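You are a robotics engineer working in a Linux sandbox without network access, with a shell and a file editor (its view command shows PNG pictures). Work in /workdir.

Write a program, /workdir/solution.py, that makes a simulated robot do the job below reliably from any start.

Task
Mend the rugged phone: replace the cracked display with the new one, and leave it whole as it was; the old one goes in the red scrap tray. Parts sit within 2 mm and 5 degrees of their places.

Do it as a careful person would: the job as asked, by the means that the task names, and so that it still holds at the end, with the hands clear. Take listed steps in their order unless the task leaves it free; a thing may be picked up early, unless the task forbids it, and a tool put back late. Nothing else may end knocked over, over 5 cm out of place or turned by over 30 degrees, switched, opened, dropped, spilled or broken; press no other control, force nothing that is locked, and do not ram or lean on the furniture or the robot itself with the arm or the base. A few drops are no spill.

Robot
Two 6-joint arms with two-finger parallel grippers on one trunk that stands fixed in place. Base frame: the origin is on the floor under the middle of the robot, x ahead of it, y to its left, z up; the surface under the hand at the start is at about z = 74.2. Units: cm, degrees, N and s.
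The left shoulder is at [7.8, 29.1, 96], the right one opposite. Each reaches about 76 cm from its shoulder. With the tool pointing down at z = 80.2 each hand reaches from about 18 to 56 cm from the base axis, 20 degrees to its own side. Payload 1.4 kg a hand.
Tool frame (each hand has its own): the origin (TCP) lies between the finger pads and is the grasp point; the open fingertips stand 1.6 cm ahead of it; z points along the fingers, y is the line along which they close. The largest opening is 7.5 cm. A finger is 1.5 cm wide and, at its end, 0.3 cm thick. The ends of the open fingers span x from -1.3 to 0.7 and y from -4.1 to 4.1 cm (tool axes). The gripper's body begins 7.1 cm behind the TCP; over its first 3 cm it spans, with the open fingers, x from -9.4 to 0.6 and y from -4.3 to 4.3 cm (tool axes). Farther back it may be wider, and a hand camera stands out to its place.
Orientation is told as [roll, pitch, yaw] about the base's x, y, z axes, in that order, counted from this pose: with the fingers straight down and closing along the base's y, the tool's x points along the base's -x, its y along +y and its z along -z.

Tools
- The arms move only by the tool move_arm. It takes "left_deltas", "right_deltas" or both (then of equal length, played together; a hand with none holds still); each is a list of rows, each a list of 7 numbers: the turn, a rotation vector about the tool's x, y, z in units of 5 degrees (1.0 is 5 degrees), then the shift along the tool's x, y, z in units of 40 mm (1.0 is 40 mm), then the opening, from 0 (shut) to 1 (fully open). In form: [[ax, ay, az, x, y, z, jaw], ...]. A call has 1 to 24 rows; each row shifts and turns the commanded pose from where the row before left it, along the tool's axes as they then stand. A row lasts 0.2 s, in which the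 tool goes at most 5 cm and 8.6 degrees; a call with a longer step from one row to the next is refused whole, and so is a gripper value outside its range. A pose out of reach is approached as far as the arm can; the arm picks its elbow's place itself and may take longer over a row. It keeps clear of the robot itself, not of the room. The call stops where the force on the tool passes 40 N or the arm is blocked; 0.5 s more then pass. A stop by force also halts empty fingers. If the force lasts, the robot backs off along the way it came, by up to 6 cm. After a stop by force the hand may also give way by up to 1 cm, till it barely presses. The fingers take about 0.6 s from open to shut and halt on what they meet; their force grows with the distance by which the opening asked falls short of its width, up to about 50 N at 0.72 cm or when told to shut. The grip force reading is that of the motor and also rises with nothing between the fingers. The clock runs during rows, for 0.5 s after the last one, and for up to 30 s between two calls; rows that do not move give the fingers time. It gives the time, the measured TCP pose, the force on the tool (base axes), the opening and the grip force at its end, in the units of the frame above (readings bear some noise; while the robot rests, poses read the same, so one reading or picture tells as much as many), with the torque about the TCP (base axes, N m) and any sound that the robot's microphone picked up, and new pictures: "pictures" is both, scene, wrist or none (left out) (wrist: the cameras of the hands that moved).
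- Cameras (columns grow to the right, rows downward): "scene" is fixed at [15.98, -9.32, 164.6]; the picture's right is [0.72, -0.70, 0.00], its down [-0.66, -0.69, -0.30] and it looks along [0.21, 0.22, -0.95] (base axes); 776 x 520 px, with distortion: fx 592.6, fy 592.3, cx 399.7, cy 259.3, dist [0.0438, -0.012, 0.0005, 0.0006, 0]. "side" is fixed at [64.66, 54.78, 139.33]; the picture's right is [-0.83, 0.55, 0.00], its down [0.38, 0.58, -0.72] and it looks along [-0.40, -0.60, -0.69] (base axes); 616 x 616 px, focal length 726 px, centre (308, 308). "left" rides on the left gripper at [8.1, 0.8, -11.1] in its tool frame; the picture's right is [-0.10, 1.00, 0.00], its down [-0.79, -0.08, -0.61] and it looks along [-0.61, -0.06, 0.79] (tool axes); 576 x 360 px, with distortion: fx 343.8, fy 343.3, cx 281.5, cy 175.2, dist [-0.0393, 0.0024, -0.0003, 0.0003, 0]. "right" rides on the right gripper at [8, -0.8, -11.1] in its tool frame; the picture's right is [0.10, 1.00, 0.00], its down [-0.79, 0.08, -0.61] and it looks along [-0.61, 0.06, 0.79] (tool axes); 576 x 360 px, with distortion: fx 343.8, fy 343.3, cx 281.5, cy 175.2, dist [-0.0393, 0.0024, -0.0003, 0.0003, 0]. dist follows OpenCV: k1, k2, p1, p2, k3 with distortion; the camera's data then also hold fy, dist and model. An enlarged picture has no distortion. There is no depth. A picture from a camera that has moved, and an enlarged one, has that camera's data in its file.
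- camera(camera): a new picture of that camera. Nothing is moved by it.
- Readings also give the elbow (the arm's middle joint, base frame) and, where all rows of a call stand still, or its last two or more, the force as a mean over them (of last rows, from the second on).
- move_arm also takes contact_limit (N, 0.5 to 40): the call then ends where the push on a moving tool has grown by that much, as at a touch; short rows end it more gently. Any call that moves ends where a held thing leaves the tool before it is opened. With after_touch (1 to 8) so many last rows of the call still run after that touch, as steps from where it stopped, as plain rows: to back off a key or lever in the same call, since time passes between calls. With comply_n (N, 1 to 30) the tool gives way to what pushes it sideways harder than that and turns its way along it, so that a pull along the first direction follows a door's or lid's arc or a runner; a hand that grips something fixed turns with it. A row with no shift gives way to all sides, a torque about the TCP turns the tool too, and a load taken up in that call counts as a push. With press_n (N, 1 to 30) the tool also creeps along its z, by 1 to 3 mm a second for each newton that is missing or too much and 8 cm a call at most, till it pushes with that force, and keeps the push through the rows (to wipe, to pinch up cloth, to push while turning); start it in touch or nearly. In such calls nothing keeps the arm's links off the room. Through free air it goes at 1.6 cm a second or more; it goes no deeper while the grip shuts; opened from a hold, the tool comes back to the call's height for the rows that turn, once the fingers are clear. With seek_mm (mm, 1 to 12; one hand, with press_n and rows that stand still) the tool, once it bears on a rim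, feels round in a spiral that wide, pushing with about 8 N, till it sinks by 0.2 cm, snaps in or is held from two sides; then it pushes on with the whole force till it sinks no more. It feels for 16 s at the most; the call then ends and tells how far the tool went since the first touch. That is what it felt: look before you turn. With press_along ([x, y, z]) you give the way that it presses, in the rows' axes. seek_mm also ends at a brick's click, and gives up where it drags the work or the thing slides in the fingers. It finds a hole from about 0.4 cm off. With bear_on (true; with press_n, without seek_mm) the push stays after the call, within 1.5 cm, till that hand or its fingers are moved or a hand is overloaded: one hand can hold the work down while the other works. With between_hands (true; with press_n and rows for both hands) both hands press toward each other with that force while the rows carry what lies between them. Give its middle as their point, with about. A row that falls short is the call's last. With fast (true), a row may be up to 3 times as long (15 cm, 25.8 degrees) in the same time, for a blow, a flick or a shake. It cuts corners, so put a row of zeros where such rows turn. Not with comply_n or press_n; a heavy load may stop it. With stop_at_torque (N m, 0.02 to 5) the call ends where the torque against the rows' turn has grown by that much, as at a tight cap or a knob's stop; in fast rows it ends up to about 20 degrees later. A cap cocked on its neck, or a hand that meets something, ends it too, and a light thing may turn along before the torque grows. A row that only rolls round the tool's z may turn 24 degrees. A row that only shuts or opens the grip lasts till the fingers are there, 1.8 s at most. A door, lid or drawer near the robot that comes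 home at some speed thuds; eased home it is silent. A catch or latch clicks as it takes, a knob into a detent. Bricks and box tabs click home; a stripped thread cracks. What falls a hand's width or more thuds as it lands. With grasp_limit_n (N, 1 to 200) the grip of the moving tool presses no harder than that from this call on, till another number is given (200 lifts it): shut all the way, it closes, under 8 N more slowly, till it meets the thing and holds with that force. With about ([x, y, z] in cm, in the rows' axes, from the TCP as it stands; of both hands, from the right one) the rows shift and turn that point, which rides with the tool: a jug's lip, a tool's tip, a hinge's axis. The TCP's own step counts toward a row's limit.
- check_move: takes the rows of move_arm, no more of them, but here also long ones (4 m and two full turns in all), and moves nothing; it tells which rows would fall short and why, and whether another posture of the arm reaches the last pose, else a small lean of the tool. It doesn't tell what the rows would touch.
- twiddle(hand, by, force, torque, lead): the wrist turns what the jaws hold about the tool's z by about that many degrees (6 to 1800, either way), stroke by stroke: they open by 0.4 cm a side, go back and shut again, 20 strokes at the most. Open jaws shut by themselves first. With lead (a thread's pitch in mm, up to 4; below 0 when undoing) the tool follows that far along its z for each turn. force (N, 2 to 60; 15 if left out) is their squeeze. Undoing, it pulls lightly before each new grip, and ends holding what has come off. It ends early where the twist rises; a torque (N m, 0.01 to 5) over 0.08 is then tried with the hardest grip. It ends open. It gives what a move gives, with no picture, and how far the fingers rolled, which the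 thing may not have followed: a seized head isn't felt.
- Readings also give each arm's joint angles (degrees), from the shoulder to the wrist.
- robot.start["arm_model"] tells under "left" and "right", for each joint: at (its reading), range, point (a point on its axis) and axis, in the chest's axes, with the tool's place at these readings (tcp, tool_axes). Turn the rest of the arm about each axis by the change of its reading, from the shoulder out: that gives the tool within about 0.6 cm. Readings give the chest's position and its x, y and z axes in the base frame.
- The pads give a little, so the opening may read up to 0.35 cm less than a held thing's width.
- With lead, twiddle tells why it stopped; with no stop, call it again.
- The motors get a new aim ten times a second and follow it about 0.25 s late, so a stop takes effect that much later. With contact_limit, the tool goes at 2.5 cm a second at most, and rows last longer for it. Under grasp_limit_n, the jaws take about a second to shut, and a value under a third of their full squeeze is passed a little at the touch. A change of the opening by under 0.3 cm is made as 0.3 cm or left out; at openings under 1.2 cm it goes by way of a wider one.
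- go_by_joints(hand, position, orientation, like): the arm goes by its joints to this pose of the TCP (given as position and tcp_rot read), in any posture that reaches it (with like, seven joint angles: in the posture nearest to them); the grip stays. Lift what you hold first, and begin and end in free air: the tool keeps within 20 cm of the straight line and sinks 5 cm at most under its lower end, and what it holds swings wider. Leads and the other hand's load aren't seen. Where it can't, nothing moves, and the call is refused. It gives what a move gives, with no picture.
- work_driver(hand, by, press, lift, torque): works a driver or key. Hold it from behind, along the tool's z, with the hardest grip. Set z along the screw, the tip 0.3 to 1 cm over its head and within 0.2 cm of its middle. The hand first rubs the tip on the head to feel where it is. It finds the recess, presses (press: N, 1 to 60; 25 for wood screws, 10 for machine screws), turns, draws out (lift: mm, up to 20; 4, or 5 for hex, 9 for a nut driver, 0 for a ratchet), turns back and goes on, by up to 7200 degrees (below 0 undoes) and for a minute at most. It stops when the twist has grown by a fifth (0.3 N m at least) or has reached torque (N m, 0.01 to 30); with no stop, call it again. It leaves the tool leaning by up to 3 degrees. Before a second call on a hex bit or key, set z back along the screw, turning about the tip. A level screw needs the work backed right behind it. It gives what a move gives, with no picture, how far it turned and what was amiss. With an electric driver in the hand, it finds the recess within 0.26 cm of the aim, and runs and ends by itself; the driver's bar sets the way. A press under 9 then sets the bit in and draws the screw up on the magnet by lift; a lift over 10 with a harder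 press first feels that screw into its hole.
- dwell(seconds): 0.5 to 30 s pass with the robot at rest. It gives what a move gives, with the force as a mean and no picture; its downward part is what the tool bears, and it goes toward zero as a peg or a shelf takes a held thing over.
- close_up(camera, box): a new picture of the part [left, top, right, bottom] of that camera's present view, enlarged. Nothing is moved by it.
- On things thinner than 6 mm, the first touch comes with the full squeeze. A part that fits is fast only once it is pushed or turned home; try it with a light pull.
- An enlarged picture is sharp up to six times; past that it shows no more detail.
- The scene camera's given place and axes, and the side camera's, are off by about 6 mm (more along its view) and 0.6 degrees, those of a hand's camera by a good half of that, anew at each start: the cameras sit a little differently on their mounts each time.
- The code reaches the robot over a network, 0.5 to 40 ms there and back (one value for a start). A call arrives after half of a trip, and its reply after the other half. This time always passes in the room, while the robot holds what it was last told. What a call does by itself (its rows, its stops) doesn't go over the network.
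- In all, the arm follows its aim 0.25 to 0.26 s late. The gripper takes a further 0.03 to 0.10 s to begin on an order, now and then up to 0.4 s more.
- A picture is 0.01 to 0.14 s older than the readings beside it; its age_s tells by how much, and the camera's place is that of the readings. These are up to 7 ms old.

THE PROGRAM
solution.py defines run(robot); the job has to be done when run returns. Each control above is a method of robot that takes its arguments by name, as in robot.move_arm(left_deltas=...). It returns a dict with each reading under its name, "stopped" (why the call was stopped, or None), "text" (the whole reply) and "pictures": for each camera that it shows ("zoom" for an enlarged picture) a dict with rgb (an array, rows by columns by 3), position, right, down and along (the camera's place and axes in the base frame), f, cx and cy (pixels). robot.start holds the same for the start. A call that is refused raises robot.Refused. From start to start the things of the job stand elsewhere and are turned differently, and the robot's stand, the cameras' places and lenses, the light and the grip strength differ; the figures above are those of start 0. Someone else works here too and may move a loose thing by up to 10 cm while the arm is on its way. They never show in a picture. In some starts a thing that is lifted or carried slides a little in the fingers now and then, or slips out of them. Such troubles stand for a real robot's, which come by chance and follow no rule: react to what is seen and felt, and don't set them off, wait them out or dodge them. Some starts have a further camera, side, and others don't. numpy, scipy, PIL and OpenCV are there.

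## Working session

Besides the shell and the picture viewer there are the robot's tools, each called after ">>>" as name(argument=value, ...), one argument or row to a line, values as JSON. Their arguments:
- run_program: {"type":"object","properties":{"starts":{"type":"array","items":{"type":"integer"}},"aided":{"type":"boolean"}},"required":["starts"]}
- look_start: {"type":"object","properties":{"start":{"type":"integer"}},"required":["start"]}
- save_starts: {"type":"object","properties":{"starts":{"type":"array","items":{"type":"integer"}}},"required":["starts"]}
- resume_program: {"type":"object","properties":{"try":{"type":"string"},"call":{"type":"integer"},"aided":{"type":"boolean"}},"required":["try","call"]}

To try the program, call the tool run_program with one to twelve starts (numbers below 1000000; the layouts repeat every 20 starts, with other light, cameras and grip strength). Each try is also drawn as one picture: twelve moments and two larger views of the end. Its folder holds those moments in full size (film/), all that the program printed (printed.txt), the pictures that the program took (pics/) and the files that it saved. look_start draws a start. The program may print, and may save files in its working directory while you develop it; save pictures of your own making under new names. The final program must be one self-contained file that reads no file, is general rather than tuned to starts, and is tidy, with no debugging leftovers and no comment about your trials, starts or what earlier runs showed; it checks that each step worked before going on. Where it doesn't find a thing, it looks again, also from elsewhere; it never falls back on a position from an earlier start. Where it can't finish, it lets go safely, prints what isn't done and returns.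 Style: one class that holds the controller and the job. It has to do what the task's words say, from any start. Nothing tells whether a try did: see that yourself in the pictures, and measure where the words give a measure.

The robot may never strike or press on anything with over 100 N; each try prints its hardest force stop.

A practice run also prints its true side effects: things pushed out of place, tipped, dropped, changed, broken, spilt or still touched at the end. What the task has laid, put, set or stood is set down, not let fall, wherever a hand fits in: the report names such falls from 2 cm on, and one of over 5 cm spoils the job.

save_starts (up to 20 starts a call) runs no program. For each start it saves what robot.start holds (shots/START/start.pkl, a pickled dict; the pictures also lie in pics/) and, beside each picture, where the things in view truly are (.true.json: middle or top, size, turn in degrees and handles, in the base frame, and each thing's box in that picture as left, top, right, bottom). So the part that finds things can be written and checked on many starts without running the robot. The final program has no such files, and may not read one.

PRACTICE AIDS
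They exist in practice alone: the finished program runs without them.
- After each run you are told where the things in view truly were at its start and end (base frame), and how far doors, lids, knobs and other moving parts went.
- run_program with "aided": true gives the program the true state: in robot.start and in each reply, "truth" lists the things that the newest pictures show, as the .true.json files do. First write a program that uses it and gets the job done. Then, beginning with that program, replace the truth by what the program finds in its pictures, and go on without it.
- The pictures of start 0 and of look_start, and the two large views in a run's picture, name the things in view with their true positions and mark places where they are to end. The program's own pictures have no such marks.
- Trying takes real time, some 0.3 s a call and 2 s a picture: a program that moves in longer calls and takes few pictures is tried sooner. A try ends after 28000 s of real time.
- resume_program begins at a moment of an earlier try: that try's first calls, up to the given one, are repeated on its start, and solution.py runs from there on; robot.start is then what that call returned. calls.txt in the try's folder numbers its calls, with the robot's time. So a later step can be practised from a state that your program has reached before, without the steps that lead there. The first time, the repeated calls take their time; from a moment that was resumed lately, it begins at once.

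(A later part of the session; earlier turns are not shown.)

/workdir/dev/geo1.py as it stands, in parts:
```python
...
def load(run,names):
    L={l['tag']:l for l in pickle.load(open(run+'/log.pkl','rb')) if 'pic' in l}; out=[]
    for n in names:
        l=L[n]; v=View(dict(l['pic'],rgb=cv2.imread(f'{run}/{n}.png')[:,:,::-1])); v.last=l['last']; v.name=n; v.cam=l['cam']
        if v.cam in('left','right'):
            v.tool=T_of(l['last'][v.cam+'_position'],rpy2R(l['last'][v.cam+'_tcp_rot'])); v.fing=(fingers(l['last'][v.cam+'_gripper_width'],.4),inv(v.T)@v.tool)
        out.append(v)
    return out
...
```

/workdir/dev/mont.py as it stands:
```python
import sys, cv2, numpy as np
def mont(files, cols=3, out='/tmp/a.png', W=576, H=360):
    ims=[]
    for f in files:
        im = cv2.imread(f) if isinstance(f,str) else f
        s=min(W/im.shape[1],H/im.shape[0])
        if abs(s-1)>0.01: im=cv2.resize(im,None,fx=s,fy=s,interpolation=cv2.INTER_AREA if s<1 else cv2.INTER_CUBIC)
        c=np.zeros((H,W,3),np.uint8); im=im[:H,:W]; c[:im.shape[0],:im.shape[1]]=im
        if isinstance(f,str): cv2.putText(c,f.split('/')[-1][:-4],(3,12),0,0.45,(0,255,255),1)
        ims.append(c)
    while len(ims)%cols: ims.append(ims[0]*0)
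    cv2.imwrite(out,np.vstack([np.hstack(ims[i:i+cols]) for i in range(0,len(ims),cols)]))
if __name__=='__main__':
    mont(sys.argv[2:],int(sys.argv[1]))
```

>>> run_program(
  starts=[127,128,120,121,133,132],
  aided=true,
)

```text
start 127: the program ran to its end; ended at 1674 s after 1421 calls; force stops 0; side effects: none; picture: runs/066_start127/film.png
truly, at the start (base frame, cm): rugged phone body middle [48.0, 4.5, 76.3], turned -90.0 degrees; new display middle [45.5, 20.0, 75.5], turned -59.0 degrees; phone bezel middle [48.0, 4.5, 77.0], turned -90.0 degrees; orange bumper middle [54.6, 4.5, 77.1], turned -90.0 degrees; grey bumper middle [41.3, 4.5, 77.1], turned -90.0 degrees; cracked display middle [48.0, 4.5, 76.8], turned -90.0 degrees; scrap top [48.0, -18.0, 74.6], turned -90.0 degrees; red scrap tray middle [48.0, -18.0, 75.4], turned -90.0 degrees
truly, at the end (base frame, cm): rugged phone body middle [48.0, 4.6, 76.3], turned -90.0 degrees; new display middle [47.6, 10.9, 74.9], turned -91.0 degrees; display bracket middle [48.5, 30.0, 74.4], turned -90.0 degrees; display bracket middle [35.2, 24.3, 74.4], turned -91.0 degrees; phone bezel middle [39.2, -5.8, 74.5], turned -90.0 degrees; orange bumper middle [54.7, 27.6, 74.9], turned -90.0 degrees; grey bumper middle [33.4, 15.7, 74.9], turned -91.0 degrees; cracked display middle [48.1, -18.0, 74.8], turned -90.0 degrees; scrap top [48.0, -18.0, 74.6], turned -90.0 degrees; purple cloth middle [46.9, -43.2, 75.5], its own corners [[50.0, -36.5, 74.2], [43.8, -41.9, 74.1], [41.2, -53.6, 74.1], [57.6, -42.1, 74.1]], 25% lying open; screen rest middle [45.5, 20.0, 74.7], turned -62.0 degrees; red scrap tray middle [48.0, -18.0, 75.4], turned -90.0 degrees
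0 ok ; 6 ok ; 10 right ok ; 16 left ok ; 23 ok ; Trouble: INJECTED DROP.
39 grey bumper ok 1; Trouble: INJECTED DROP.
139 orange bumper ok 1; Trouble: INJECTED DROP.
239 bezel ok 1; Trouble: INJECTED DROP.
340 near bracket ok 1; Trouble: INJECTED DROP.
Trouble: the far bracket is nowhere to be seen.
412 far bracket ok 2; Trouble: INJECTED DROP.
Trouble: stopped in row 3 (right hand): the held thing left the tool; the commanded pose is now the measured one.
584 cracked display ok 2; Trouble: INJECTED DROP.
Trouble: the new display was not where it had been.
Trouble: the fingers did not get hold of the new display.
Trouble: the fingers did not get hold of the new display.
Trouble: the fingers did not get hold of the new display.
Trouble: the fingers did not get hold of the new display.
Trouble: the fingers did not get hold of the new display.
Trouble: the fingers did not get hold of the new display.
Trouble: the fingers did not get hold of the new display.
695 new display FAILED 8; 1416 ok ; Not done: fit the new display, fit the far bracket, fit the near bracket, fit the bezel, fit the orange bumper, fit the grey bumper.
calls 1421 t 1674.0

start 128: the program ran to its end; ended at 1053 s after 751 calls; force stops 0; side effects: none; picture: runs/066_start128/film.png
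truly, at the start (base frame, cm): rugged phone body middle [38.0, 14.5, 76.3], turned -90.0 degrees; new display middle [39.9, 35.7, 75.5], turned -52.0 degrees; phone bezel middle [38.0, 14.5, 77.0], turned -90.0 degrees; orange bumper middle [44.6, 14.5, 77.1], turned -90.0 degrees; grey bumper middle [31.3, 14.5, 77.1], turned -90.0 degrees; cracked display middle [38.0, 14.5, 76.8], turned -90.0 degrees; scrap top [38.0, -8.0, 74.6], turned -90.0 degrees; red scrap tray middle [38.0, -8.0, 75.4], turned -90.0 degrees; leaflet middle [63.0, 27.2, 87.5], turned -97.0 degrees; purple cloth middle [36.8, -33.2, 75.5], its own corners [[40.0, -26.5, 74.2], [33.8, -31.9, 74.1], [31.2, -43.6, 74.1], [47.6, -32.1, 74.1]], 25% lying open
truly, at the end (base frame, cm): rugged phone body middle [38.0, 14.5, 76.3], turned -90.0 degrees; new display middle [39.9, 35.7, 75.5], turned -52.0 degrees; display bracket middle [40.3, 21.4, 74.4], turned -91.0 degrees; display bracket middle [29.4, 37.9, 74.4], turned -89.0 degrees; phone bezel middle [33.5, 4.0, 74.5], turned -90.0 degrees; orange bumper middle [41.7, 25.8, 74.9], turned -85.0 degrees; grey bumper middle [28.4, 29.2, 74.9], turned -90.0 degrees; cracked display middle [38.0, 14.5, 76.8], turned -91.0 degrees; scrap top [38.0, -8.0, 74.6], turned -90.0 degrees; purple cloth middle [36.8, -33.2, 75.5], its own corners [[40.0, -26.5, 74.2], [33.8, -31.9, 74.1], [31.2, -43.6, 74.1], [47.6, -32.1, 74.1]], 25% lying open; screen rest middle [39.9, 35.7, 74.7], turned -55.0 degrees; red scrap tray middle [38.0, -8.0, 75.4], turned -90.0 degrees; leaflet middle [63.0, 27.2, 87.5], turned -97.0 degrees
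0 ok ; 6 ok ; 10 right ok ; 16 left ok ; 23 ok ; Trouble: INJECTED DROP.
Trouble: the grey bumper was not where it had been.
39 grey bumper ok 2; Trouble: INJECTED DROP.
174 orange bumper ok 1; Trouble: INJECTED DROP.
254 bezel ok 1; Trouble: stopped in row 4 (left hand): the held thing left the tool; the commanded pose is now the measured one.
Trouble: INJECTED DROP.
Trouble: the fingers did not get hold of the near bracket.
355 near bracket ok 3; Trouble: INJECTED DROP.
Trouble: the fingers did not get hold of the far bracket.
Trouble: the fingers did not get hold of the far bracket.
Trouble: the fingers did not get hold of the far bracket.
Trouble: the fingers did not get hold of the far bracket.
Trouble: the fingers did not get hold of the far bracket.
Trouble: the fingers did not get hold of the far bracket.
Trouble: the fingers did not get hold of the far bracket.
Trouble: the fingers did not get hold of the far bracket.
505 far bracket FAILED 8; 746 ok ; Not done: take off the far bracket, lay the cracked display in the tray, fit the new display, fit the far bracket, fit the near bracket, fit the bezel, fit the orange bumper, fit the grey bumper.
calls 751 t 1053.2

start 120: the program ran to its end; ended at 1341 s after 1226 calls; force stops 0; side effects: none; picture: runs/066_start120/film.png
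truly, at the start (base frame, cm): rugged phone body middle [38.0, 9.5, 76.3], turned -90.0 degrees; new display middle [38.9, 24.8, 75.5], turned -80.0 degrees; phone bezel middle [38.0, 9.5, 77.0], turned -90.0 degrees; orange bumper middle [44.6, 9.5, 77.1], turned -90.0 degrees; grey bumper middle [31.4, 9.5, 77.1], turned -90.0 degrees; cracked display middle [38.0, 9.5, 76.8], turned -90.0 degrees; scrap top [38.0, -13.0, 74.6], turned -90.0 degrees; red scrap tray middle [38.0, -13.0, 75.4], turned -90.0 degrees; screen rest middle [38.9, 24.8, 74.7], turned -83.0 degrees; purple cloth middle [36.8, -38.2, 75.5], its own corners [[40.0, -31.5, 74.2], [33.7, -36.9, 74.1], [31.2, -48.6, 74.1], [47.6, -37.1, 74.1]], 25% lying open; leaflet middle [64.9, 5.1, 87.5], turned -99.0 degrees
truly, at the end (base frame, cm): rugged phone body middle [38.0, 9.5, 76.3], turned -90.0 degrees; new display middle [37.9, 9.5, 76.8], turned -90.0 degrees; phone bezel middle [38.0, 9.5, 77.0], turned -90.0 degrees; orange bumper middle [44.6, 9.5, 77.1], turned -90.0 degrees; grey bumper middle [31.3, 9.5, 77.1], turned -90.0 degrees; cracked display middle [39.4, -13.1, 74.8], turned -91.0 degrees; scrap top [38.0, -13.0, 74.6], turned -90.0 degrees; purple cloth middle [36.8, -38.2, 75.5], its own corners [[40.0, -31.5, 74.2], [33.7, -36.9, 74.1], [31.2, -48.6, 74.1], [47.6, -37.1, 74.1]], 25% lying open; screen rest middle [38.8, 24.9, 74.7], turned -83.0 degrees; red scrap tray middle [38.0, -13.0, 75.4], turned -90.0 degrees
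0 ok ; 6 ok ; 10 right ok ; 16 left ok ; 23 ok ; Trouble: INJECTED DROP.
39 grey bumper ok 1; Trouble: INJECTED DROP.
136 orange bumper ok 1; Trouble: INJECTED DROP.
223 bezel ok 1; Trouble: INJECTED DROP.
318 near bracket ok 1; Trouble: INJECTED DROP.
387 far bracket ok 1; Trouble: INJECTED DROP.
Trouble: the cracked display was not where it had been.
455 cracked display ok 2; Trouble: INJECTED DROP.
Trouble: stopped in row 4 (left hand): the held thing left the tool; the commanded pose is now the measured one.
539 new display ok 2; Trouble: INJECTED DROP.
713 far bracket ok 1; Trouble: INJECTED DROP.
815 near bracket ok 1; Trouble: INJECTED DROP.
900 bezel ok 1; Trouble: INJECTED DROP.
1010 orange bumper ok 1; Trouble: INJECTED DROP.
1121 grey bumper ok 1; 1221 ok ; The phone is mended.
calls 1226 t 1341.1

start 121: the program ran to its end; ended at 812 s after 703 calls; force stops 0; side effects: none; picture: runs/066_start121/film.png
truly, at the start (base frame, cm): rugged phone body middle [43.0, -0.5, 76.3], turned -90.0 degrees; new display middle [34.1, 13.3, 75.5], turned -62.0 degrees; phone bezel middle [43.0, -0.5, 77.0], turned -90.0 degrees; orange bumper middle [49.6, -0.5, 77.1], turned -90.0 degrees; grey bumper middle [36.4, -0.5, 77.1], turned -90.0 degrees; cracked display middle [43.0, -0.5, 76.8], turned -90.0 degrees; scrap top [43.0, -23.0, 74.6], turned -90.0 degrees; screen rest middle [34.1, 13.3, 74.7], turned -65.0 degrees; red scrap tray middle [43.0, -23.0, 75.4], turned -90.0 degrees; purple cloth middle [41.8, -48.2, 75.5], its own corners [[45.0, -41.5, 74.2], [38.7, -46.9, 74.1], [36.2, -58.6, 74.1], [52.6, -47.1, 74.1]], 25% lying open; leaflet middle [71.5, 6.6, 87.5], turned -84.0 degrees
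truly, at the end (base frame, cm): rugged phone body middle [43.0, -0.5, 76.3], turned -90.0 degrees; new display middle [34.1, 13.3, 75.5], turned -62.0 degrees; phone bezel middle [43.0, -0.5, 77.0], turned -90.0 degrees; orange bumper middle [53.3, 5.3, 75.0], turned -24.0 degrees; grey bumper middle [31.5, 24.8, 74.9], turned -90.0 degrees; cracked display middle [43.1, -0.5, 76.8], turned -90.0 degrees; scrap top [43.0, -23.0, 74.6], turned -90.0 degrees; purple cloth middle [41.8, -48.2, 75.5], its own corners [[45.0, -41.5, 74.2], [38.7, -46.9, 74.1], [36.2, -58.6, 74.1], [52.6, -47.1, 74.1]], 25% lying open; red scrap tray middle [43.0, -23.0, 75.4], turned -90.0 degrees; screen rest middle [34.1, 13.3, 74.7], turned -65.0 degrees
0 ok ; 6 ok ; 10 right ok ; 16 left ok ; 23 ok ; Trouble: INJECTED DROP.
31 grey bumper ok 1; Trouble: INJECTED DROP.
Trouble: the orange bumper is nowhere to be seen.
Trouble: the left arm cannot reach that far.
Trouble: the orange bumper is nowhere to be seen.
Trouble: the orange bumper is out of reach.
Trouble: the orange bumper is nowhere to be seen.
Trouble: the orange bumper is nowhere to be seen.
Trouble: the orange bumper is nowhere to be seen.
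Trouble: the orange bumper is nowhere to be seen.
134 orange bumper FAILED 8; 699 ok ; Not done: take off the orange bumper, take off the bezel, take off the near bracket, take off the far bracket, lay the cracked display in the tray, fit the new display, fit the far bracket, fit the near bracket, fit the bezel, fit the orange bumper, fit the grey bumper.
calls 703 t 811.9

start 133: the program ran to its end; ended at 876 s after 741 calls; force stops 0; side effects: none; picture: runs/066_start133/film.png
truly, at the start (base frame, cm): rugged phone body middle [43.0, 19.5, 76.3], turned -90.0 degrees; new display middle [32.9, 32.8, 75.5], turned -74.0 degrees; phone bezel middle [43.0, 19.5, 77.0], turned -90.0 degrees; orange bumper middle [49.6, 19.5, 77.1], turned -90.0 degrees; grey bumper middle [36.4, 19.5, 77.1], turned -90.0 degrees; cracked display middle [43.0, 19.5, 76.8], turned -90.0 degrees; scrap top [43.0, -3.0, 74.6], turned -90.0 degrees; screen rest middle [32.9, 32.8, 74.7], turned -77.0 degrees; red scrap tray middle [43.0, -3.0, 75.4], turned -90.0 degrees; purple cloth middle [41.8, -28.2, 75.5], its own corners [[45.0, -21.5, 74.2], [38.7, -26.9, 74.1], [36.2, -38.6, 74.1], [52.6, -27.1, 74.1]], 25% lying open; leaflet middle [69.6, 17.5, 87.5], turned -76.0 degrees
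truly, at the end (base frame, cm): rugged phone body middle [43.0, 19.5, 76.3], turned -90.0 degrees; new display middle [32.9, 32.8, 75.5], turned -74.0 degrees; phone bezel middle [43.0, 19.5, 77.0], turned -90.0 degrees; orange bumper middle [49.6, 19.5, 77.1], turned -90.0 degrees; grey bumper middle [38.0, 23.9, 76.7], turned -48.0 degrees; cracked display middle [43.0, 19.6, 76.8], turned -90.0 degrees; scrap top [43.0, -3.0, 74.6], turned -90.0 degrees; screen rest middle [32.9, 32.8, 74.7], turned -77.0 degrees; purple cloth middle [41.8, -28.2, 75.5], its own corners [[45.0, -21.5, 74.2], [38.7, -26.9, 74.1], [36.2, -38.6, 74.1], [52.6, -27.1, 74.1]], 25% lying open; red scrap tray middle [43.0, -3.0, 75.4], turned -90.0 degrees
0 ok ; 6 ok ; 10 right ok ; 16 left ok ; 24 ok ; Trouble: INJECTED DROP.
Trouble: the grey bumper is nowhere to be seen.
Trouble: the grey bumper is nowhere to be seen.
Trouble: the grey bumper is nowhere to be seen.
Trouble: the grey bumper is nowhere to be seen.
Trouble: the grey bumper is nowhere to be seen.
Trouble: the grey bumper is nowhere to be seen.
Trouble: the grey bumper is nowhere to be seen.
Trouble: the grey bumper is nowhere to be seen.
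40 grey bumper FAILED 8; 737 ok ; Not done: take off the grey bumper, take off the orange bumper, take off the bezel, take off the near bracket, take off the far bracket, lay the cracked display in the tray, fit the new display, fit the far bracket, fit the near bracket, fit the bezel, fit the orange bumper, fit the grey bumper.
calls 741 t 876.5

start 132: the program ran to its end; ended at 849 s after 731 calls; force stops 0; side effects: none; picture: runs/066_start132/film.png
truly, at the start (base frame, cm): rugged phone body middle [48.0, 14.5, 76.3], turned -90.0 degrees; new display middle [35.9, 26.8, 75.5], turned -120.0 degrees; phone bezel middle [48.0, 14.5, 77.0], turned -90.0 degrees; orange bumper middle [54.6, 14.5, 77.1], turned -90.0 degrees; grey bumper middle [41.4, 14.5, 77.1], turned -90.0 degrees; cracked display middle [48.0, 14.5, 76.8], turned -90.0 degrees; scrap top [48.0, -8.0, 74.6], turned -90.0 degrees; screen rest middle [35.9, 26.8, 74.7], turned -123.0 degrees; red scrap tray middle [48.0, -8.0, 75.4], turned -90.0 degrees; purple cloth middle [46.8, -33.2, 75.5], its own corners [[50.0, -26.5, 74.2], [43.7, -31.9, 74.1], [41.2, -43.6, 74.1], [57.6, -32.1, 74.1]], 25% lying open; leaflet middle [75.4, 14.7, 87.5], turned -109.0 degrees
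truly, at the end (base frame, cm): rugged phone body middle [48.0, 14.5, 76.3], turned -90.0 degrees; new display middle [35.9, 26.8, 75.5], turned -120.0 degrees; phone bezel middle [48.0, 14.5, 77.0], turned -90.0 degrees; orange bumper middle [55.6, 20.7, 76.0], turned -106.0 degrees; grey bumper middle [36.8, 38.3, 74.9], turned -90.0 degrees; cracked display middle [48.1, 14.6, 76.8], turned -90.0 degrees; scrap top [48.0, -8.0, 74.6], turned -90.0 degrees; screen rest middle [35.9, 26.8, 74.7], turned -123.0 degrees; purple cloth middle [46.8, -33.2, 75.5], its own corners [[50.0, -26.5, 74.2], [43.7, -31.9, 74.1], [41.2, -43.6, 74.1], [57.6, -32.1, 74.1]], 25% lying open; red scrap tray middle [48.0, -8.0, 75.4], turned -90.0 degrees
0 ok ; 6 ok ; 10 right ok ; 16 left ok ; 23 ok ; Trouble: INJECTED DROP.
39 grey bumper ok 1; Trouble: INJECTED DROP.
Trouble: the orange bumper is nowhere to be seen.
Trouble: the orange bumper is nowhere to be seen.
Trouble: the orange bumper is nowhere to be seen.
Trouble: the orange bumper is nowhere to be seen.
Trouble: the orange bumper is nowhere to be seen.
Trouble: the orange bumper is nowhere to be seen.
Trouble: the orange bumper is nowhere to be seen.
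Trouble: the orange bumper is nowhere to be seen.
125 orange bumper FAILED 8; 727 ok ; Not done: take off the orange bumper, take off the bezel, take off the near bracket, take off the far bracket, lay the cracked display in the tray, fit the new display, fit the far bracket, fit the near bracket, fit the bezel, fit the orange bumper, fit the grey bumper.
calls 731 t 848.8
```

```bash
cd /workdir; python3 - <<'EOF'
import glob,re,pickle,numpy as np
for d in sorted(glob.glob('runs/0[456]*_start*')):
    try: txt=open(d+'/dev.txt').read(); L={l['n']:l for l in pickle.load(open(d+'/log.pkl','rb'))['calls']}
    except Exception: continue
    for m in re.finditer(r'\[(\d+)\] (STOPPED stopped in row (\d+) \((\w+) hand\): the held thing left|TROUBLE in command the (.*) slipped)',txt):
        n=int(m[1]); g=list(re.finditer(r'\[(\d+)\]   grasp (\D+?) w=',txt[:m.start()]))
        if not g: continue
        g=g[-1]; k=int(g[1]); h=m[4] or 'left'
        a,b=np.array(L[k]['rep'][h+'_position']),np.array(L[n]['rep'][h+'_position'])
        nxt=re.search(r'(seek|inspect) .*',txt[m.end():])
        print(d[5:],n,g[2],h,'calls after',n-k,'t',round(L[n]['rep']['time_s']-L[k]['rep']['time_s'],1),'moved',(b-a).round(1),'|',nxt[0][:70] if nxt else '')
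EOF
```

```text
047_start60 404 cracked display right calls after 3 t 5.7 moved [  0.  -10.8   1.1] | seek the cracked display is nowhere to be seen
047_start72 169 bezel left calls after 23 t 40.4 moved [ -0.  -10.3   0.7] | seek the bezel is nowhere to be seen
049_start60 181 bezel left calls after 17 t 27.2 moved [-1.5 10.7  1.4] | seek bezel [36.11 15.46 74.74  5.6 ] tilt [-7.6   1.11]
049_start62 272 cracked display right calls after 1 t 1.3 moved [0.2 0.1 1. ] | seek cracked display [43.33 -0.8  76.82 -0.25] tilt [0.86 0.4 ]
057_start87 717 new display left calls after 5 t 8.2 moved [-9.3 -7.9  1.9] | seek new display [38.13 -5.62 74.33  8.2 ] tilt [ 0.21 -1.22]
058_start90 309 new display left calls after 10 t 9.5 moved [ -3.6 -15.7   1.8] | seek new display [43.05  5.44 76.74  0.02] tilt [ 0.62 -0.26]
059_start90 279 new display left calls after 1 t 1.2 moved [ 0.2 -0.1  1.1] | seek new display [ 46.76  20.43  75.34 -22.94] tilt [ 0.89 -0.06]
059_start90 327 new display left calls after 3 t 4.0 moved [-1.7 -8.4  2.9] | seek new display [ 45.9   16.55  75.04 -18.58] tilt [17.02 -1.32]
059_start90 374 new display left calls after 1 t 1.0 moved [ 0.2 -0.   1. ] | seek new display [ 46.29  20.83  75.34 -23.13] tilt [ 0.95 -0.14]
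059_start97 196 near bracket left calls after 3 t 6.7 moved [-3.7 22.9  0.4] | seek near bracket [32.64 30.4  74.22  4.29] tilt [0.02 1.84]
060_start113 453 near bracket left calls after 4 t 7.0 moved [ -4.3 -21.2   4.2] | seek near bracket [39.85 28.97 74.26 11.11] tilt [-0.62  3.91]
061_start104 549 bezel left calls after 1 t 1.6 moved [0.1 0.  1.6] | seek bezel [46.64 33.62 74.29 -8.56] tilt [-0.15 -0.66]
061_start105 204 near bracket left calls after 1 t 1.0 moved [-0.   0.   0.9] | seek near bracket [32.74  9.84 76.81 -0.15] tilt [-1.94  1.65]
061_start106 266 cracked display right calls after 1 t 1.7 moved [0.3 0.3 1.3] | seek cracked display [37.48  9.63 76.78 -0.28] tilt [-0.83 -1.25]
064_start122 293 far bracket right calls after 40 t 41.5 moved [ 12.1  37.  -15.3] | 
064_start124 173 bezel left calls after 9 t 15.0 moved [ 0.1 -0.   0.7] | seek bezel [37.41 10.   77.36  1.24] tilt [ 0.32 -1.84]
064_start127 239 far bracket left calls after 1 t 1.1 moved [ 0.4 -0.2  1.5] | seek far bracket [53.5   6.01 77.75  0.54] tilt [27.34 -2.12]
064_start131 266 cracked display right calls after 1 t 1.6 moved [0.1 0.1 1.2] | seek cracked display [42.76  7.85 77.3  -0.17] tilt [0.41 2.57]
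066_start120 616 new display left calls after 1 t 1.1 moved [ 0.4 -0.1  1.2] | inspect new display 0.90 [40.26 24.27 75.31  9.42]
066_start127 652 cracked display right calls after 1 t 1.2 moved [-0.  -0.   0.7] | seek cracked display [47.05 -1.82 75.12  2.44] tilt [0.77 6.47]
066_start128 373 near bracket left calls after 1 t 1.2 moved [0.2 0.  1.1] | inspect near bracket 0.80 [33.62 14.61 76.9   0.12]
```

```bash
cd /workdir; rm -f /tmp/a.png; python3 - <<'EOF'
import cv2,glob,numpy as np
ims=[]
for s in (127,128,121,133,132):
    im=cv2.imread(f'runs/066_start{s}/film.png'); h=im.shape[0]
    ims.append(im[600:,:640])
ims.append(ims[0]*0)
cv2.imwrite('/tmp/a.png',np.vstack([np.hstack(ims[i:i+2]) for i in (0,2,4)]))
EOF
for s in 127:695 128:505 121:134 133:40 132:125; do echo == $s; grep -v " see " runs/066_start${s%:*}/dev.txt | awk -F'[][]' -v a=${s#*:} '$2>=a' | grep -v CHECK | uniq -f1 | head -24 | cut -c1-150; done
```

```text
== 127:695
[695] =====  new display t=976
[713]   grasp new display w=4.91 lean 5 held [-0.05  0.   -0.05 -0.06  0.14  0.  ]
[715]   measure_hold new display [-2.81  0.01  2.2 ]
[716] DROP new display at 1.7
[716] STOPPED INJECTED DROP
[718] TROUBLE in command INJECTED DROP
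[718]   lose new display [47.41  5.85 76.64  0.73]
[726]    TRUTH new display [47.9, 7.0, 77.0] yaw -83.0 tilt 1
[726]   inspect new display 0.81 [45.77  6.17 77.43  1.45]
[726]   seek new display [45.77  6.17 77.43  1.45] tilt [ 4.14 -3.53]
[743]   grip w=4.02
[746]    TRUTH new display [47.9, 6.6, 77.0] yaw -84.0 tilt 0
[756]   grip w=3.98
[764]    TRUTH new display [47.9, 6.5, 77.0] yaw -84.0 tilt 2
[774]   grip w=4.06
[782]    TRUTH new display [48.0, 6.4, 77.0] yaw -85.0 tilt 4
[792]   grip w=4.06
[800]    TRUTH new display [47.9, 7.5, 77.1] yaw -64.0 tilt 48
[800]   lose new display [45.92  6.22 76.75  1.97]
[800] TROUBLE in expect the new display was not where it had been
[808]    TRUTH new display [47.6, 10.9, 74.9] yaw -91.0 tilt 11
[808]   inspect new display 0.88 [45.75  6.48 77.05  0.65]
[808]   seek new display [45.75  6.48 77.05  0.65] tilt [-0.53  0.01]
[833]   grip w=4.02
== 128:505
[505]   lay near bracket [31.2  37.6  74.2  -0.46] -> [31.06 37.59 74.5   1.08]
[505] =====  far bracket t=679
[516]   grasp far bracket w=4.29 lean 0 held [ 0.04  0.   -0.06  0.33  0.21 -0.  ]
[519] DROP far bracket at 9.8
[519] STOPPED INJECTED DROP
[521] TROUBLE in command INJECTED DROP
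[521]   lose far bracket [39.61 23.86 74.2  -0.47]
[530]    TRUTH far bracket [40.2, 19.7, 75.0] yaw -89.0 tilt 17
[530]    TRUTH far bracket [29.4, 37.9, 74.4] yaw -89.0 tilt 0
[530]   inspect far bracket 0.00 [39.61 23.86 74.2  -0.47]
[535]    TRUTH far bracket [40.2, 19.7, 75.0] yaw -89.0 tilt 17
[535]    TRUTH far bracket [29.4, 37.9, 74.4] yaw -89.0 tilt 0
[540]    TRUTH far bracket [40.2, 19.7, 75.0] yaw -89.0 tilt 17
[540]    TRUTH far bracket [29.4, 37.9, 74.4] yaw -89.0 tilt 0
[540]   inspect far bracket 0.82 [41.87 19.51 74.25  0.8 ]
[540]   seek far bracket [41.87 19.51 74.25  0.8 ] tilt [-15.66   0.59]
[547]    TRUTH far bracket [40.2, 19.7, 75.0] yaw -89.0 tilt 17
[547]    TRUTH far bracket [29.4, 37.9, 74.4] yaw -89.0 tilt 0
[549]    TRUTH far bracket [40.2, 19.7, 75.0] yaw -89.0 tilt 17
[549]    TRUTH far bracket [29.4, 37.9, 74.4] yaw -89.0 tilt 0
[557]   drag far bracket
[557] TROUBLE in grasp the fingers did not get hold of the far bracket
[566]    TRUTH far bracket [40.2, 19.9, 74.9] yaw -89.0 tilt 15
[566]    TRUTH far bracket [29.4, 37.9, 74.4] yaw -89.0 tilt 0
== 121:134
[134]   lay grey bumper [33.6  25.6  74.2   0.07] -> [33.56 25.68 73.73  1.11]
[134] =====  orange bumper t=184
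[140]   plan_pull orange bumper at -0.3 lean 17 hold 1.1 strength 10.4 q [ 27.  46. 127. -47.  74. 100.] apart 2.8
[165]   grasp orange bumper w=6.55 lean 17 held [ 0.28 -0.   -0.01 -0.48 -0.22 -0.  ]
[172] HEARD pop
[172]   hold_down tip [1.45 0.69 2.92] want [1.09 0.32 2.95] F [-0.8, -0.8, 8.9]
[180] DROP orange bumper at 7.1
[180] STOPPED INJECTED DROP
[182] TROUBLE in command INJECTED DROP
[182]   lose orange bumper [51.39  9.38 74.2   0.53]
[191]    TRUTH orange bumper [53.3, 5.3, 75.0] yaw -24.0 tilt 90
[191]   inspect orange bumper 0.00 [51.39  9.38 74.2   0.53]
[208]   inspect orange bumper 0.00 [54.11  5.6  74.24 65.38]
[209]   inspect orange bumper 0.00 [55.41  5.7  74.32 65.71]
[234]   inspect orange bumper 0.00 [54.87  5.62 75.67 78.7 ]
[266] TROUBLE in seek the orange bumper is nowhere to be seen
[273]   inspect orange bumper 0.00 [51.39  9.38 74.2   0.53]
[290]   inspect orange bumper 0.64 [54.74  4.91 76.36 64.91]
[290]   seek orange bumper [54.74  4.91 76.36 64.91] tilt [-2.11 -8.06]
[296] TROUBLE in glide the left arm cannot reach that far
[305]   inspect orange bumper 0.74 [54.66  4.77 76.52 66.66]
[318]   inspect orange bumper 0.00 [55.85  5.82 74.42 67.96]
[322]   inspect orange bumper 0.00 [56.12  5.65 74.49 65.44]
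[369] TROUBLE in seek the orange bumper is nowhere to be seen
== 133:40
[40]   plan_pull bezel at 6.0 lean 0 hold -1.0 strength 10.2 q [ 67.  67.  66.   3. 126. -53.] apart 3.7
[40] =====  grey bumper t=32
[46]   plan_pull grey bumper at -0.5 lean 31 hold -1.5 strength 10.6 q [ 39.  74.  69. -19.  38.  63.] apart 3.4
[69]   grasp grey bumper w=6.54 lean 31 held [ 0.05  0.    0.06 -0.04 -0.28  0.  ]
[76]   hold_down tip [-1.62  0.62  2.81] want [-1.45  0.31  2.95] F [1.9, 0.9, 8.8]
[77] HEARD pop
[85] DROP grey bumper at 4.8
[85] STOPPED INJECTED DROP
[87] TROUBLE in command INJECTED DROP
[87]   lose grey bumper [40.49 25.52 77.29  0.52]
[95]    TRUTH grey bumper [38.0, 23.9, 76.7] yaw -48.0 tilt 57
[95]   inspect grey bumper 0.00 [40.49 25.52 77.29  0.52]
[106]   inspect grey bumper 0.00 [ 58.79  36.48  74.23 -65.07]
[115]   inspect grey bumper 0.00 [37.74 23.56 77.08 41.29]
[175] TROUBLE in seek the grey bumper is nowhere to be seen
[181]   inspect grey bumper 0.00 [40.49 25.52 77.29  0.52]
[188]   inspect grey bumper 0.00 [ 63.15  36.72  74.2  -68.19]
[197]   inspect grey bumper 0.00 [37.83 23.49 77.08 42.5 ]
[257] TROUBLE in seek the grey bumper is nowhere to be seen
[263]   inspect grey bumper 0.00 [40.49 25.52 77.29  0.52]
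[293]   inspect grey bumper 0.00 [ 60.47  35.98  75.77 -74.25]
[335] TROUBLE in seek the grey bumper is nowhere to be seen
[341]   inspect grey bumper 0.00 [40.49 25.52 77.29  0.52]
[404]   inspect grey bumper 0.00 [63.52 -6.62 75.78 81.53]
== 132:125
[125]   lay grey bumper [36.6  37.6  74.2   0.37] -> [36.7  37.65 74.02  0.81]
[125] =====  orange bumper t=176
[131]   plan_pull orange bumper at -0.2 lean 12 hold 2.3 strength 7.3 q [  39.   61.   96.  -39.   55. -100.] apart 2.4
[150]   grasp orange bumper w=6.57 lean 12 held [ 0.04  0.    0.17  0.2   0.18 -0.  ]
[156] HEARD pop
[157]   hold_down tip [2.62 0.92 3.12] want [2.26 0.56 2.95] F [-3.8, -2.6, 4.2]
[166] DROP orange bumper at 9.7
[166] STOPPED INJECTED DROP
[168] TROUBLE in command INJECTED DROP
[168]   lose orange bumper [53.06 25.48 74.2   0.98]
[176]    TRUTH orange bumper [55.6, 20.7, 76.0] yaw -106.0 tilt 90
[176]   inspect orange bumper 0.00 [53.06 25.48 74.2   0.98]
[192]   inspect orange bumper 0.00 [54.49 20.49 75.79  0.84]
[218]   inspect orange bumper 0.00 [54.79 20.82 74.93  7.15]
[243] TROUBLE in seek the orange bumper is nowhere to be seen
[249]   inspect orange bumper 0.00 [53.06 25.48 74.2   0.98]
[286]   inspect orange bumper 0.00 [52.2  20.62 76.1  13.63]
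[311] TROUBLE in seek the orange bumper is nowhere to be seen
[317]   inspect orange bumper 0.00 [53.06 25.48 74.2   0.98]
[354]   inspect orange bumper 0.00 [52.29 20.67 76.1  13.64]
[378] TROUBLE in seek the orange bumper is nowhere to be seen
[384]   inspect orange bumper 0.00 [53.06 25.48 74.2   0.98]
[422]   inspect orange bumper 0.00 [52.24 20.6  76.05 13.25]
[447] TROUBLE in seek the orange bumper is nowhere to be seen
```

View /tmp/a.png

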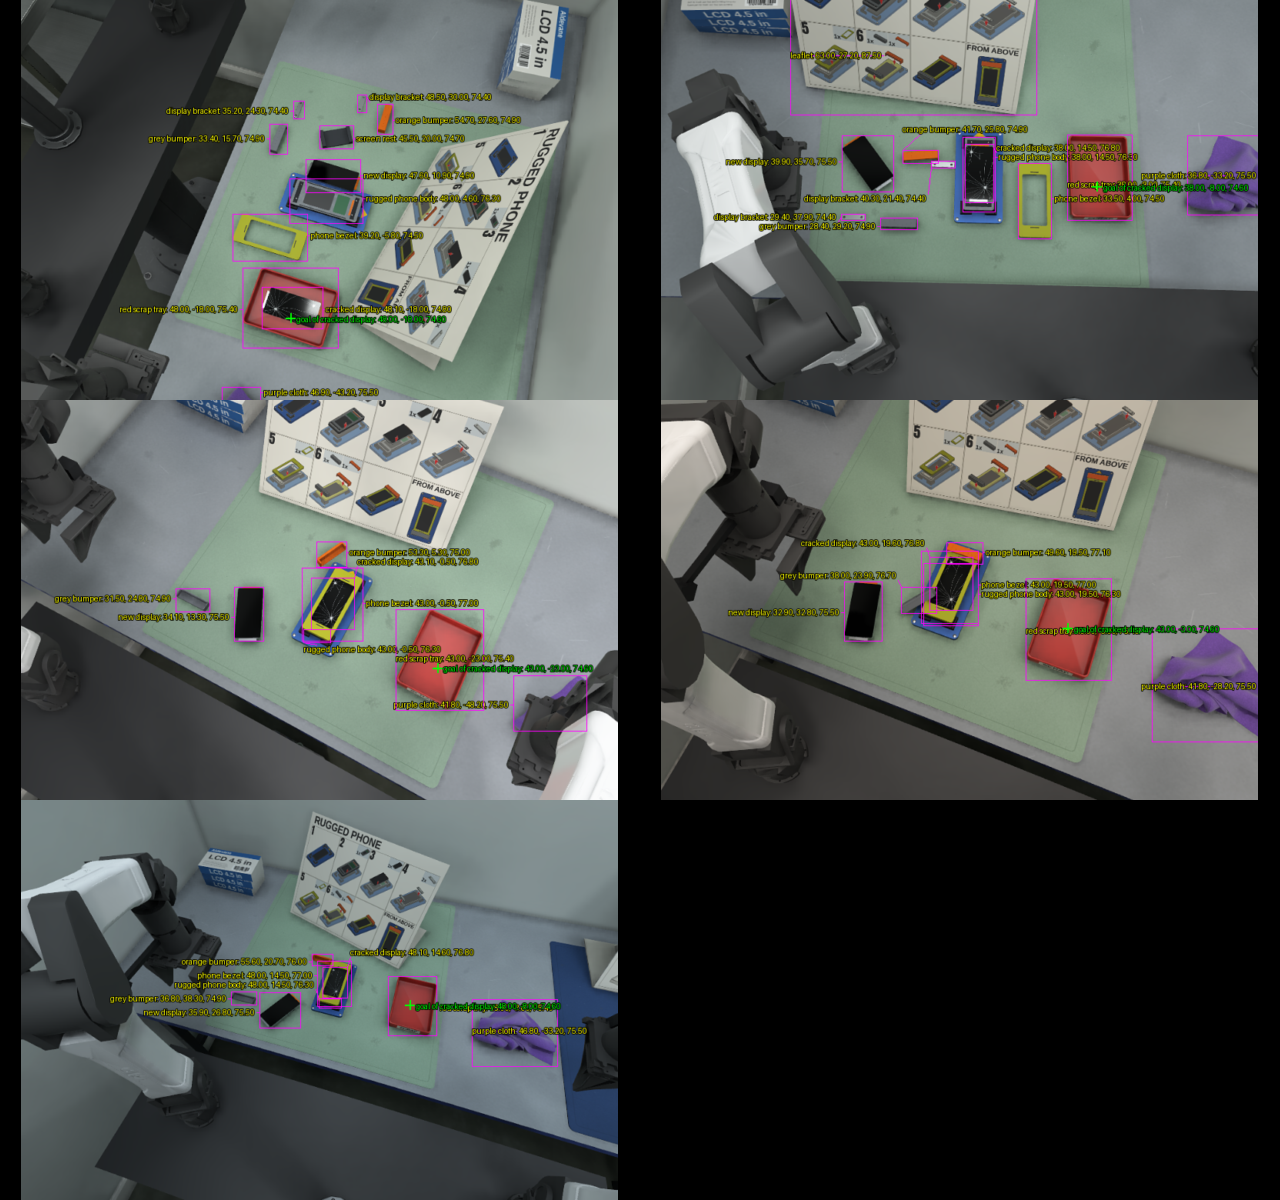

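```bash
cd /workdir; grep -v " see " runs/066_start128/dev.txt | awk -F'[][]' '$2>=557' | grep -v "CHECK\|29.4, 37.9" | uniq -f1 | head -60 | cut -c1-150; rm -f /tmp/a.png; python3 dev/dv.py 66:128 1 2 540 549 $(grep "see l far" runs/066_start128/dev.txt | awk -F'[][]' '$2>600{print $2}' | uniq | sed -n '2p;8p')
```

```text
[557]   drag far bracket
[557] TROUBLE in grasp the fingers did not get hold of the far bracket
[566]    TRUTH far bracket [40.2, 19.9, 74.9] yaw -89.0 tilt 15
[566]   inspect far bracket 0.72 [42.14 19.88 74.51  2.15]
[571]    TRUTH far bracket [40.2, 19.9, 74.9] yaw -89.0 tilt 15
[576]   inspect far bracket 0.77 [42.63 19.76 74.26  1.42]
[576]   seek far bracket [42.63 19.76 74.26  1.42] tilt [-14.63  -2.9 ]
[583]    TRUTH far bracket [40.2, 19.9, 74.9] yaw -89.0 tilt 15
[593]   drag far bracket
[593] TROUBLE in grasp the fingers did not get hold of the far bracket
[602]    TRUTH far bracket [40.2, 20.2, 74.9] yaw -90.0 tilt 14
[602]   inspect far bracket 0.76 [42.72 20.   74.28 -0.66]
[602]   seek far bracket [42.72 20.   74.28 -0.66] tilt [-14.5   -3.41]
[609]    TRUTH far bracket [40.2, 20.2, 74.9] yaw -90.0 tilt 14
[619]   drag far bracket
[619] TROUBLE in grasp the fingers did not get hold of the far bracket
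[628]    TRUTH far bracket [40.1, 20.5, 74.9] yaw -90.0 tilt 13
[628]   inspect far bracket 0.81 [42.65 20.3  74.31 -1.36]
[628]   seek far bracket [42.65 20.3  74.31 -1.36] tilt [-13.29  -1.36]
[635]    TRUTH far bracket [40.1, 20.5, 74.9] yaw -90.0 tilt 13
[645]   drag far bracket
[645] TROUBLE in grasp the fingers did not get hold of the far bracket
[654]    TRUTH far bracket [40.1, 20.7, 74.8] yaw -90.0 tilt 12
[654]   inspect far bracket 0.78 [41.94 20.63 74.69 -0.91]
[654]   seek far bracket [41.94 20.63 74.69 -0.91] tilt [-11.85  -1.32]
[660]    TRUTH far bracket [40.1, 20.7, 74.8] yaw -90.0 tilt 12
[670]   drag far bracket
[670] TROUBLE in grasp the fingers did not get hold of the far bracket
[679]    TRUTH far bracket [40.1, 20.8, 74.8] yaw -91.0 tilt 12
[679]   inspect far bracket 0.96 [42.24 20.66 74.38 -1.13]
[679]   seek far bracket [42.24 20.66 74.38 -1.13] tilt [-11.05   2.15]
[686]    TRUTH far bracket [40.1, 20.8, 74.8] yaw -91.0 tilt 12
[696]   drag far bracket
[696] TROUBLE in grasp the fingers did not get hold of the far bracket
[705]    TRUTH far bracket [40.2, 20.9, 74.8] yaw -91.0 tilt 11
[705]   inspect far bracket 0.85 [41.82 21.23 75.56 -0.82]
[705]   seek far bracket [41.82 21.23 75.56 -0.82] tilt [-10.27   0.63]
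[711]    TRUTH far bracket [40.2, 20.9, 74.8] yaw -91.0 tilt 11
[721]   drag far bracket
[721] TROUBLE in grasp the fingers did not get hold of the far bracket
[730]    TRUTH far bracket [40.2, 21.2, 74.8] yaw -91.0 tilt 11
[730]   inspect far bracket 0.96 [41.64 21.44 75.39 -1.12]
[730]   seek far bracket [41.64 21.44 75.39 -1.12] tilt [-8.94  2.62]
[736]    TRUTH far bracket [40.2, 21.2, 74.8] yaw -91.0 tilt 11
[746]   drag far bracket
[746] TROUBLE in grasp the fingers did not get hold of the far bracket
[746] ===== withdraw t=1047
```

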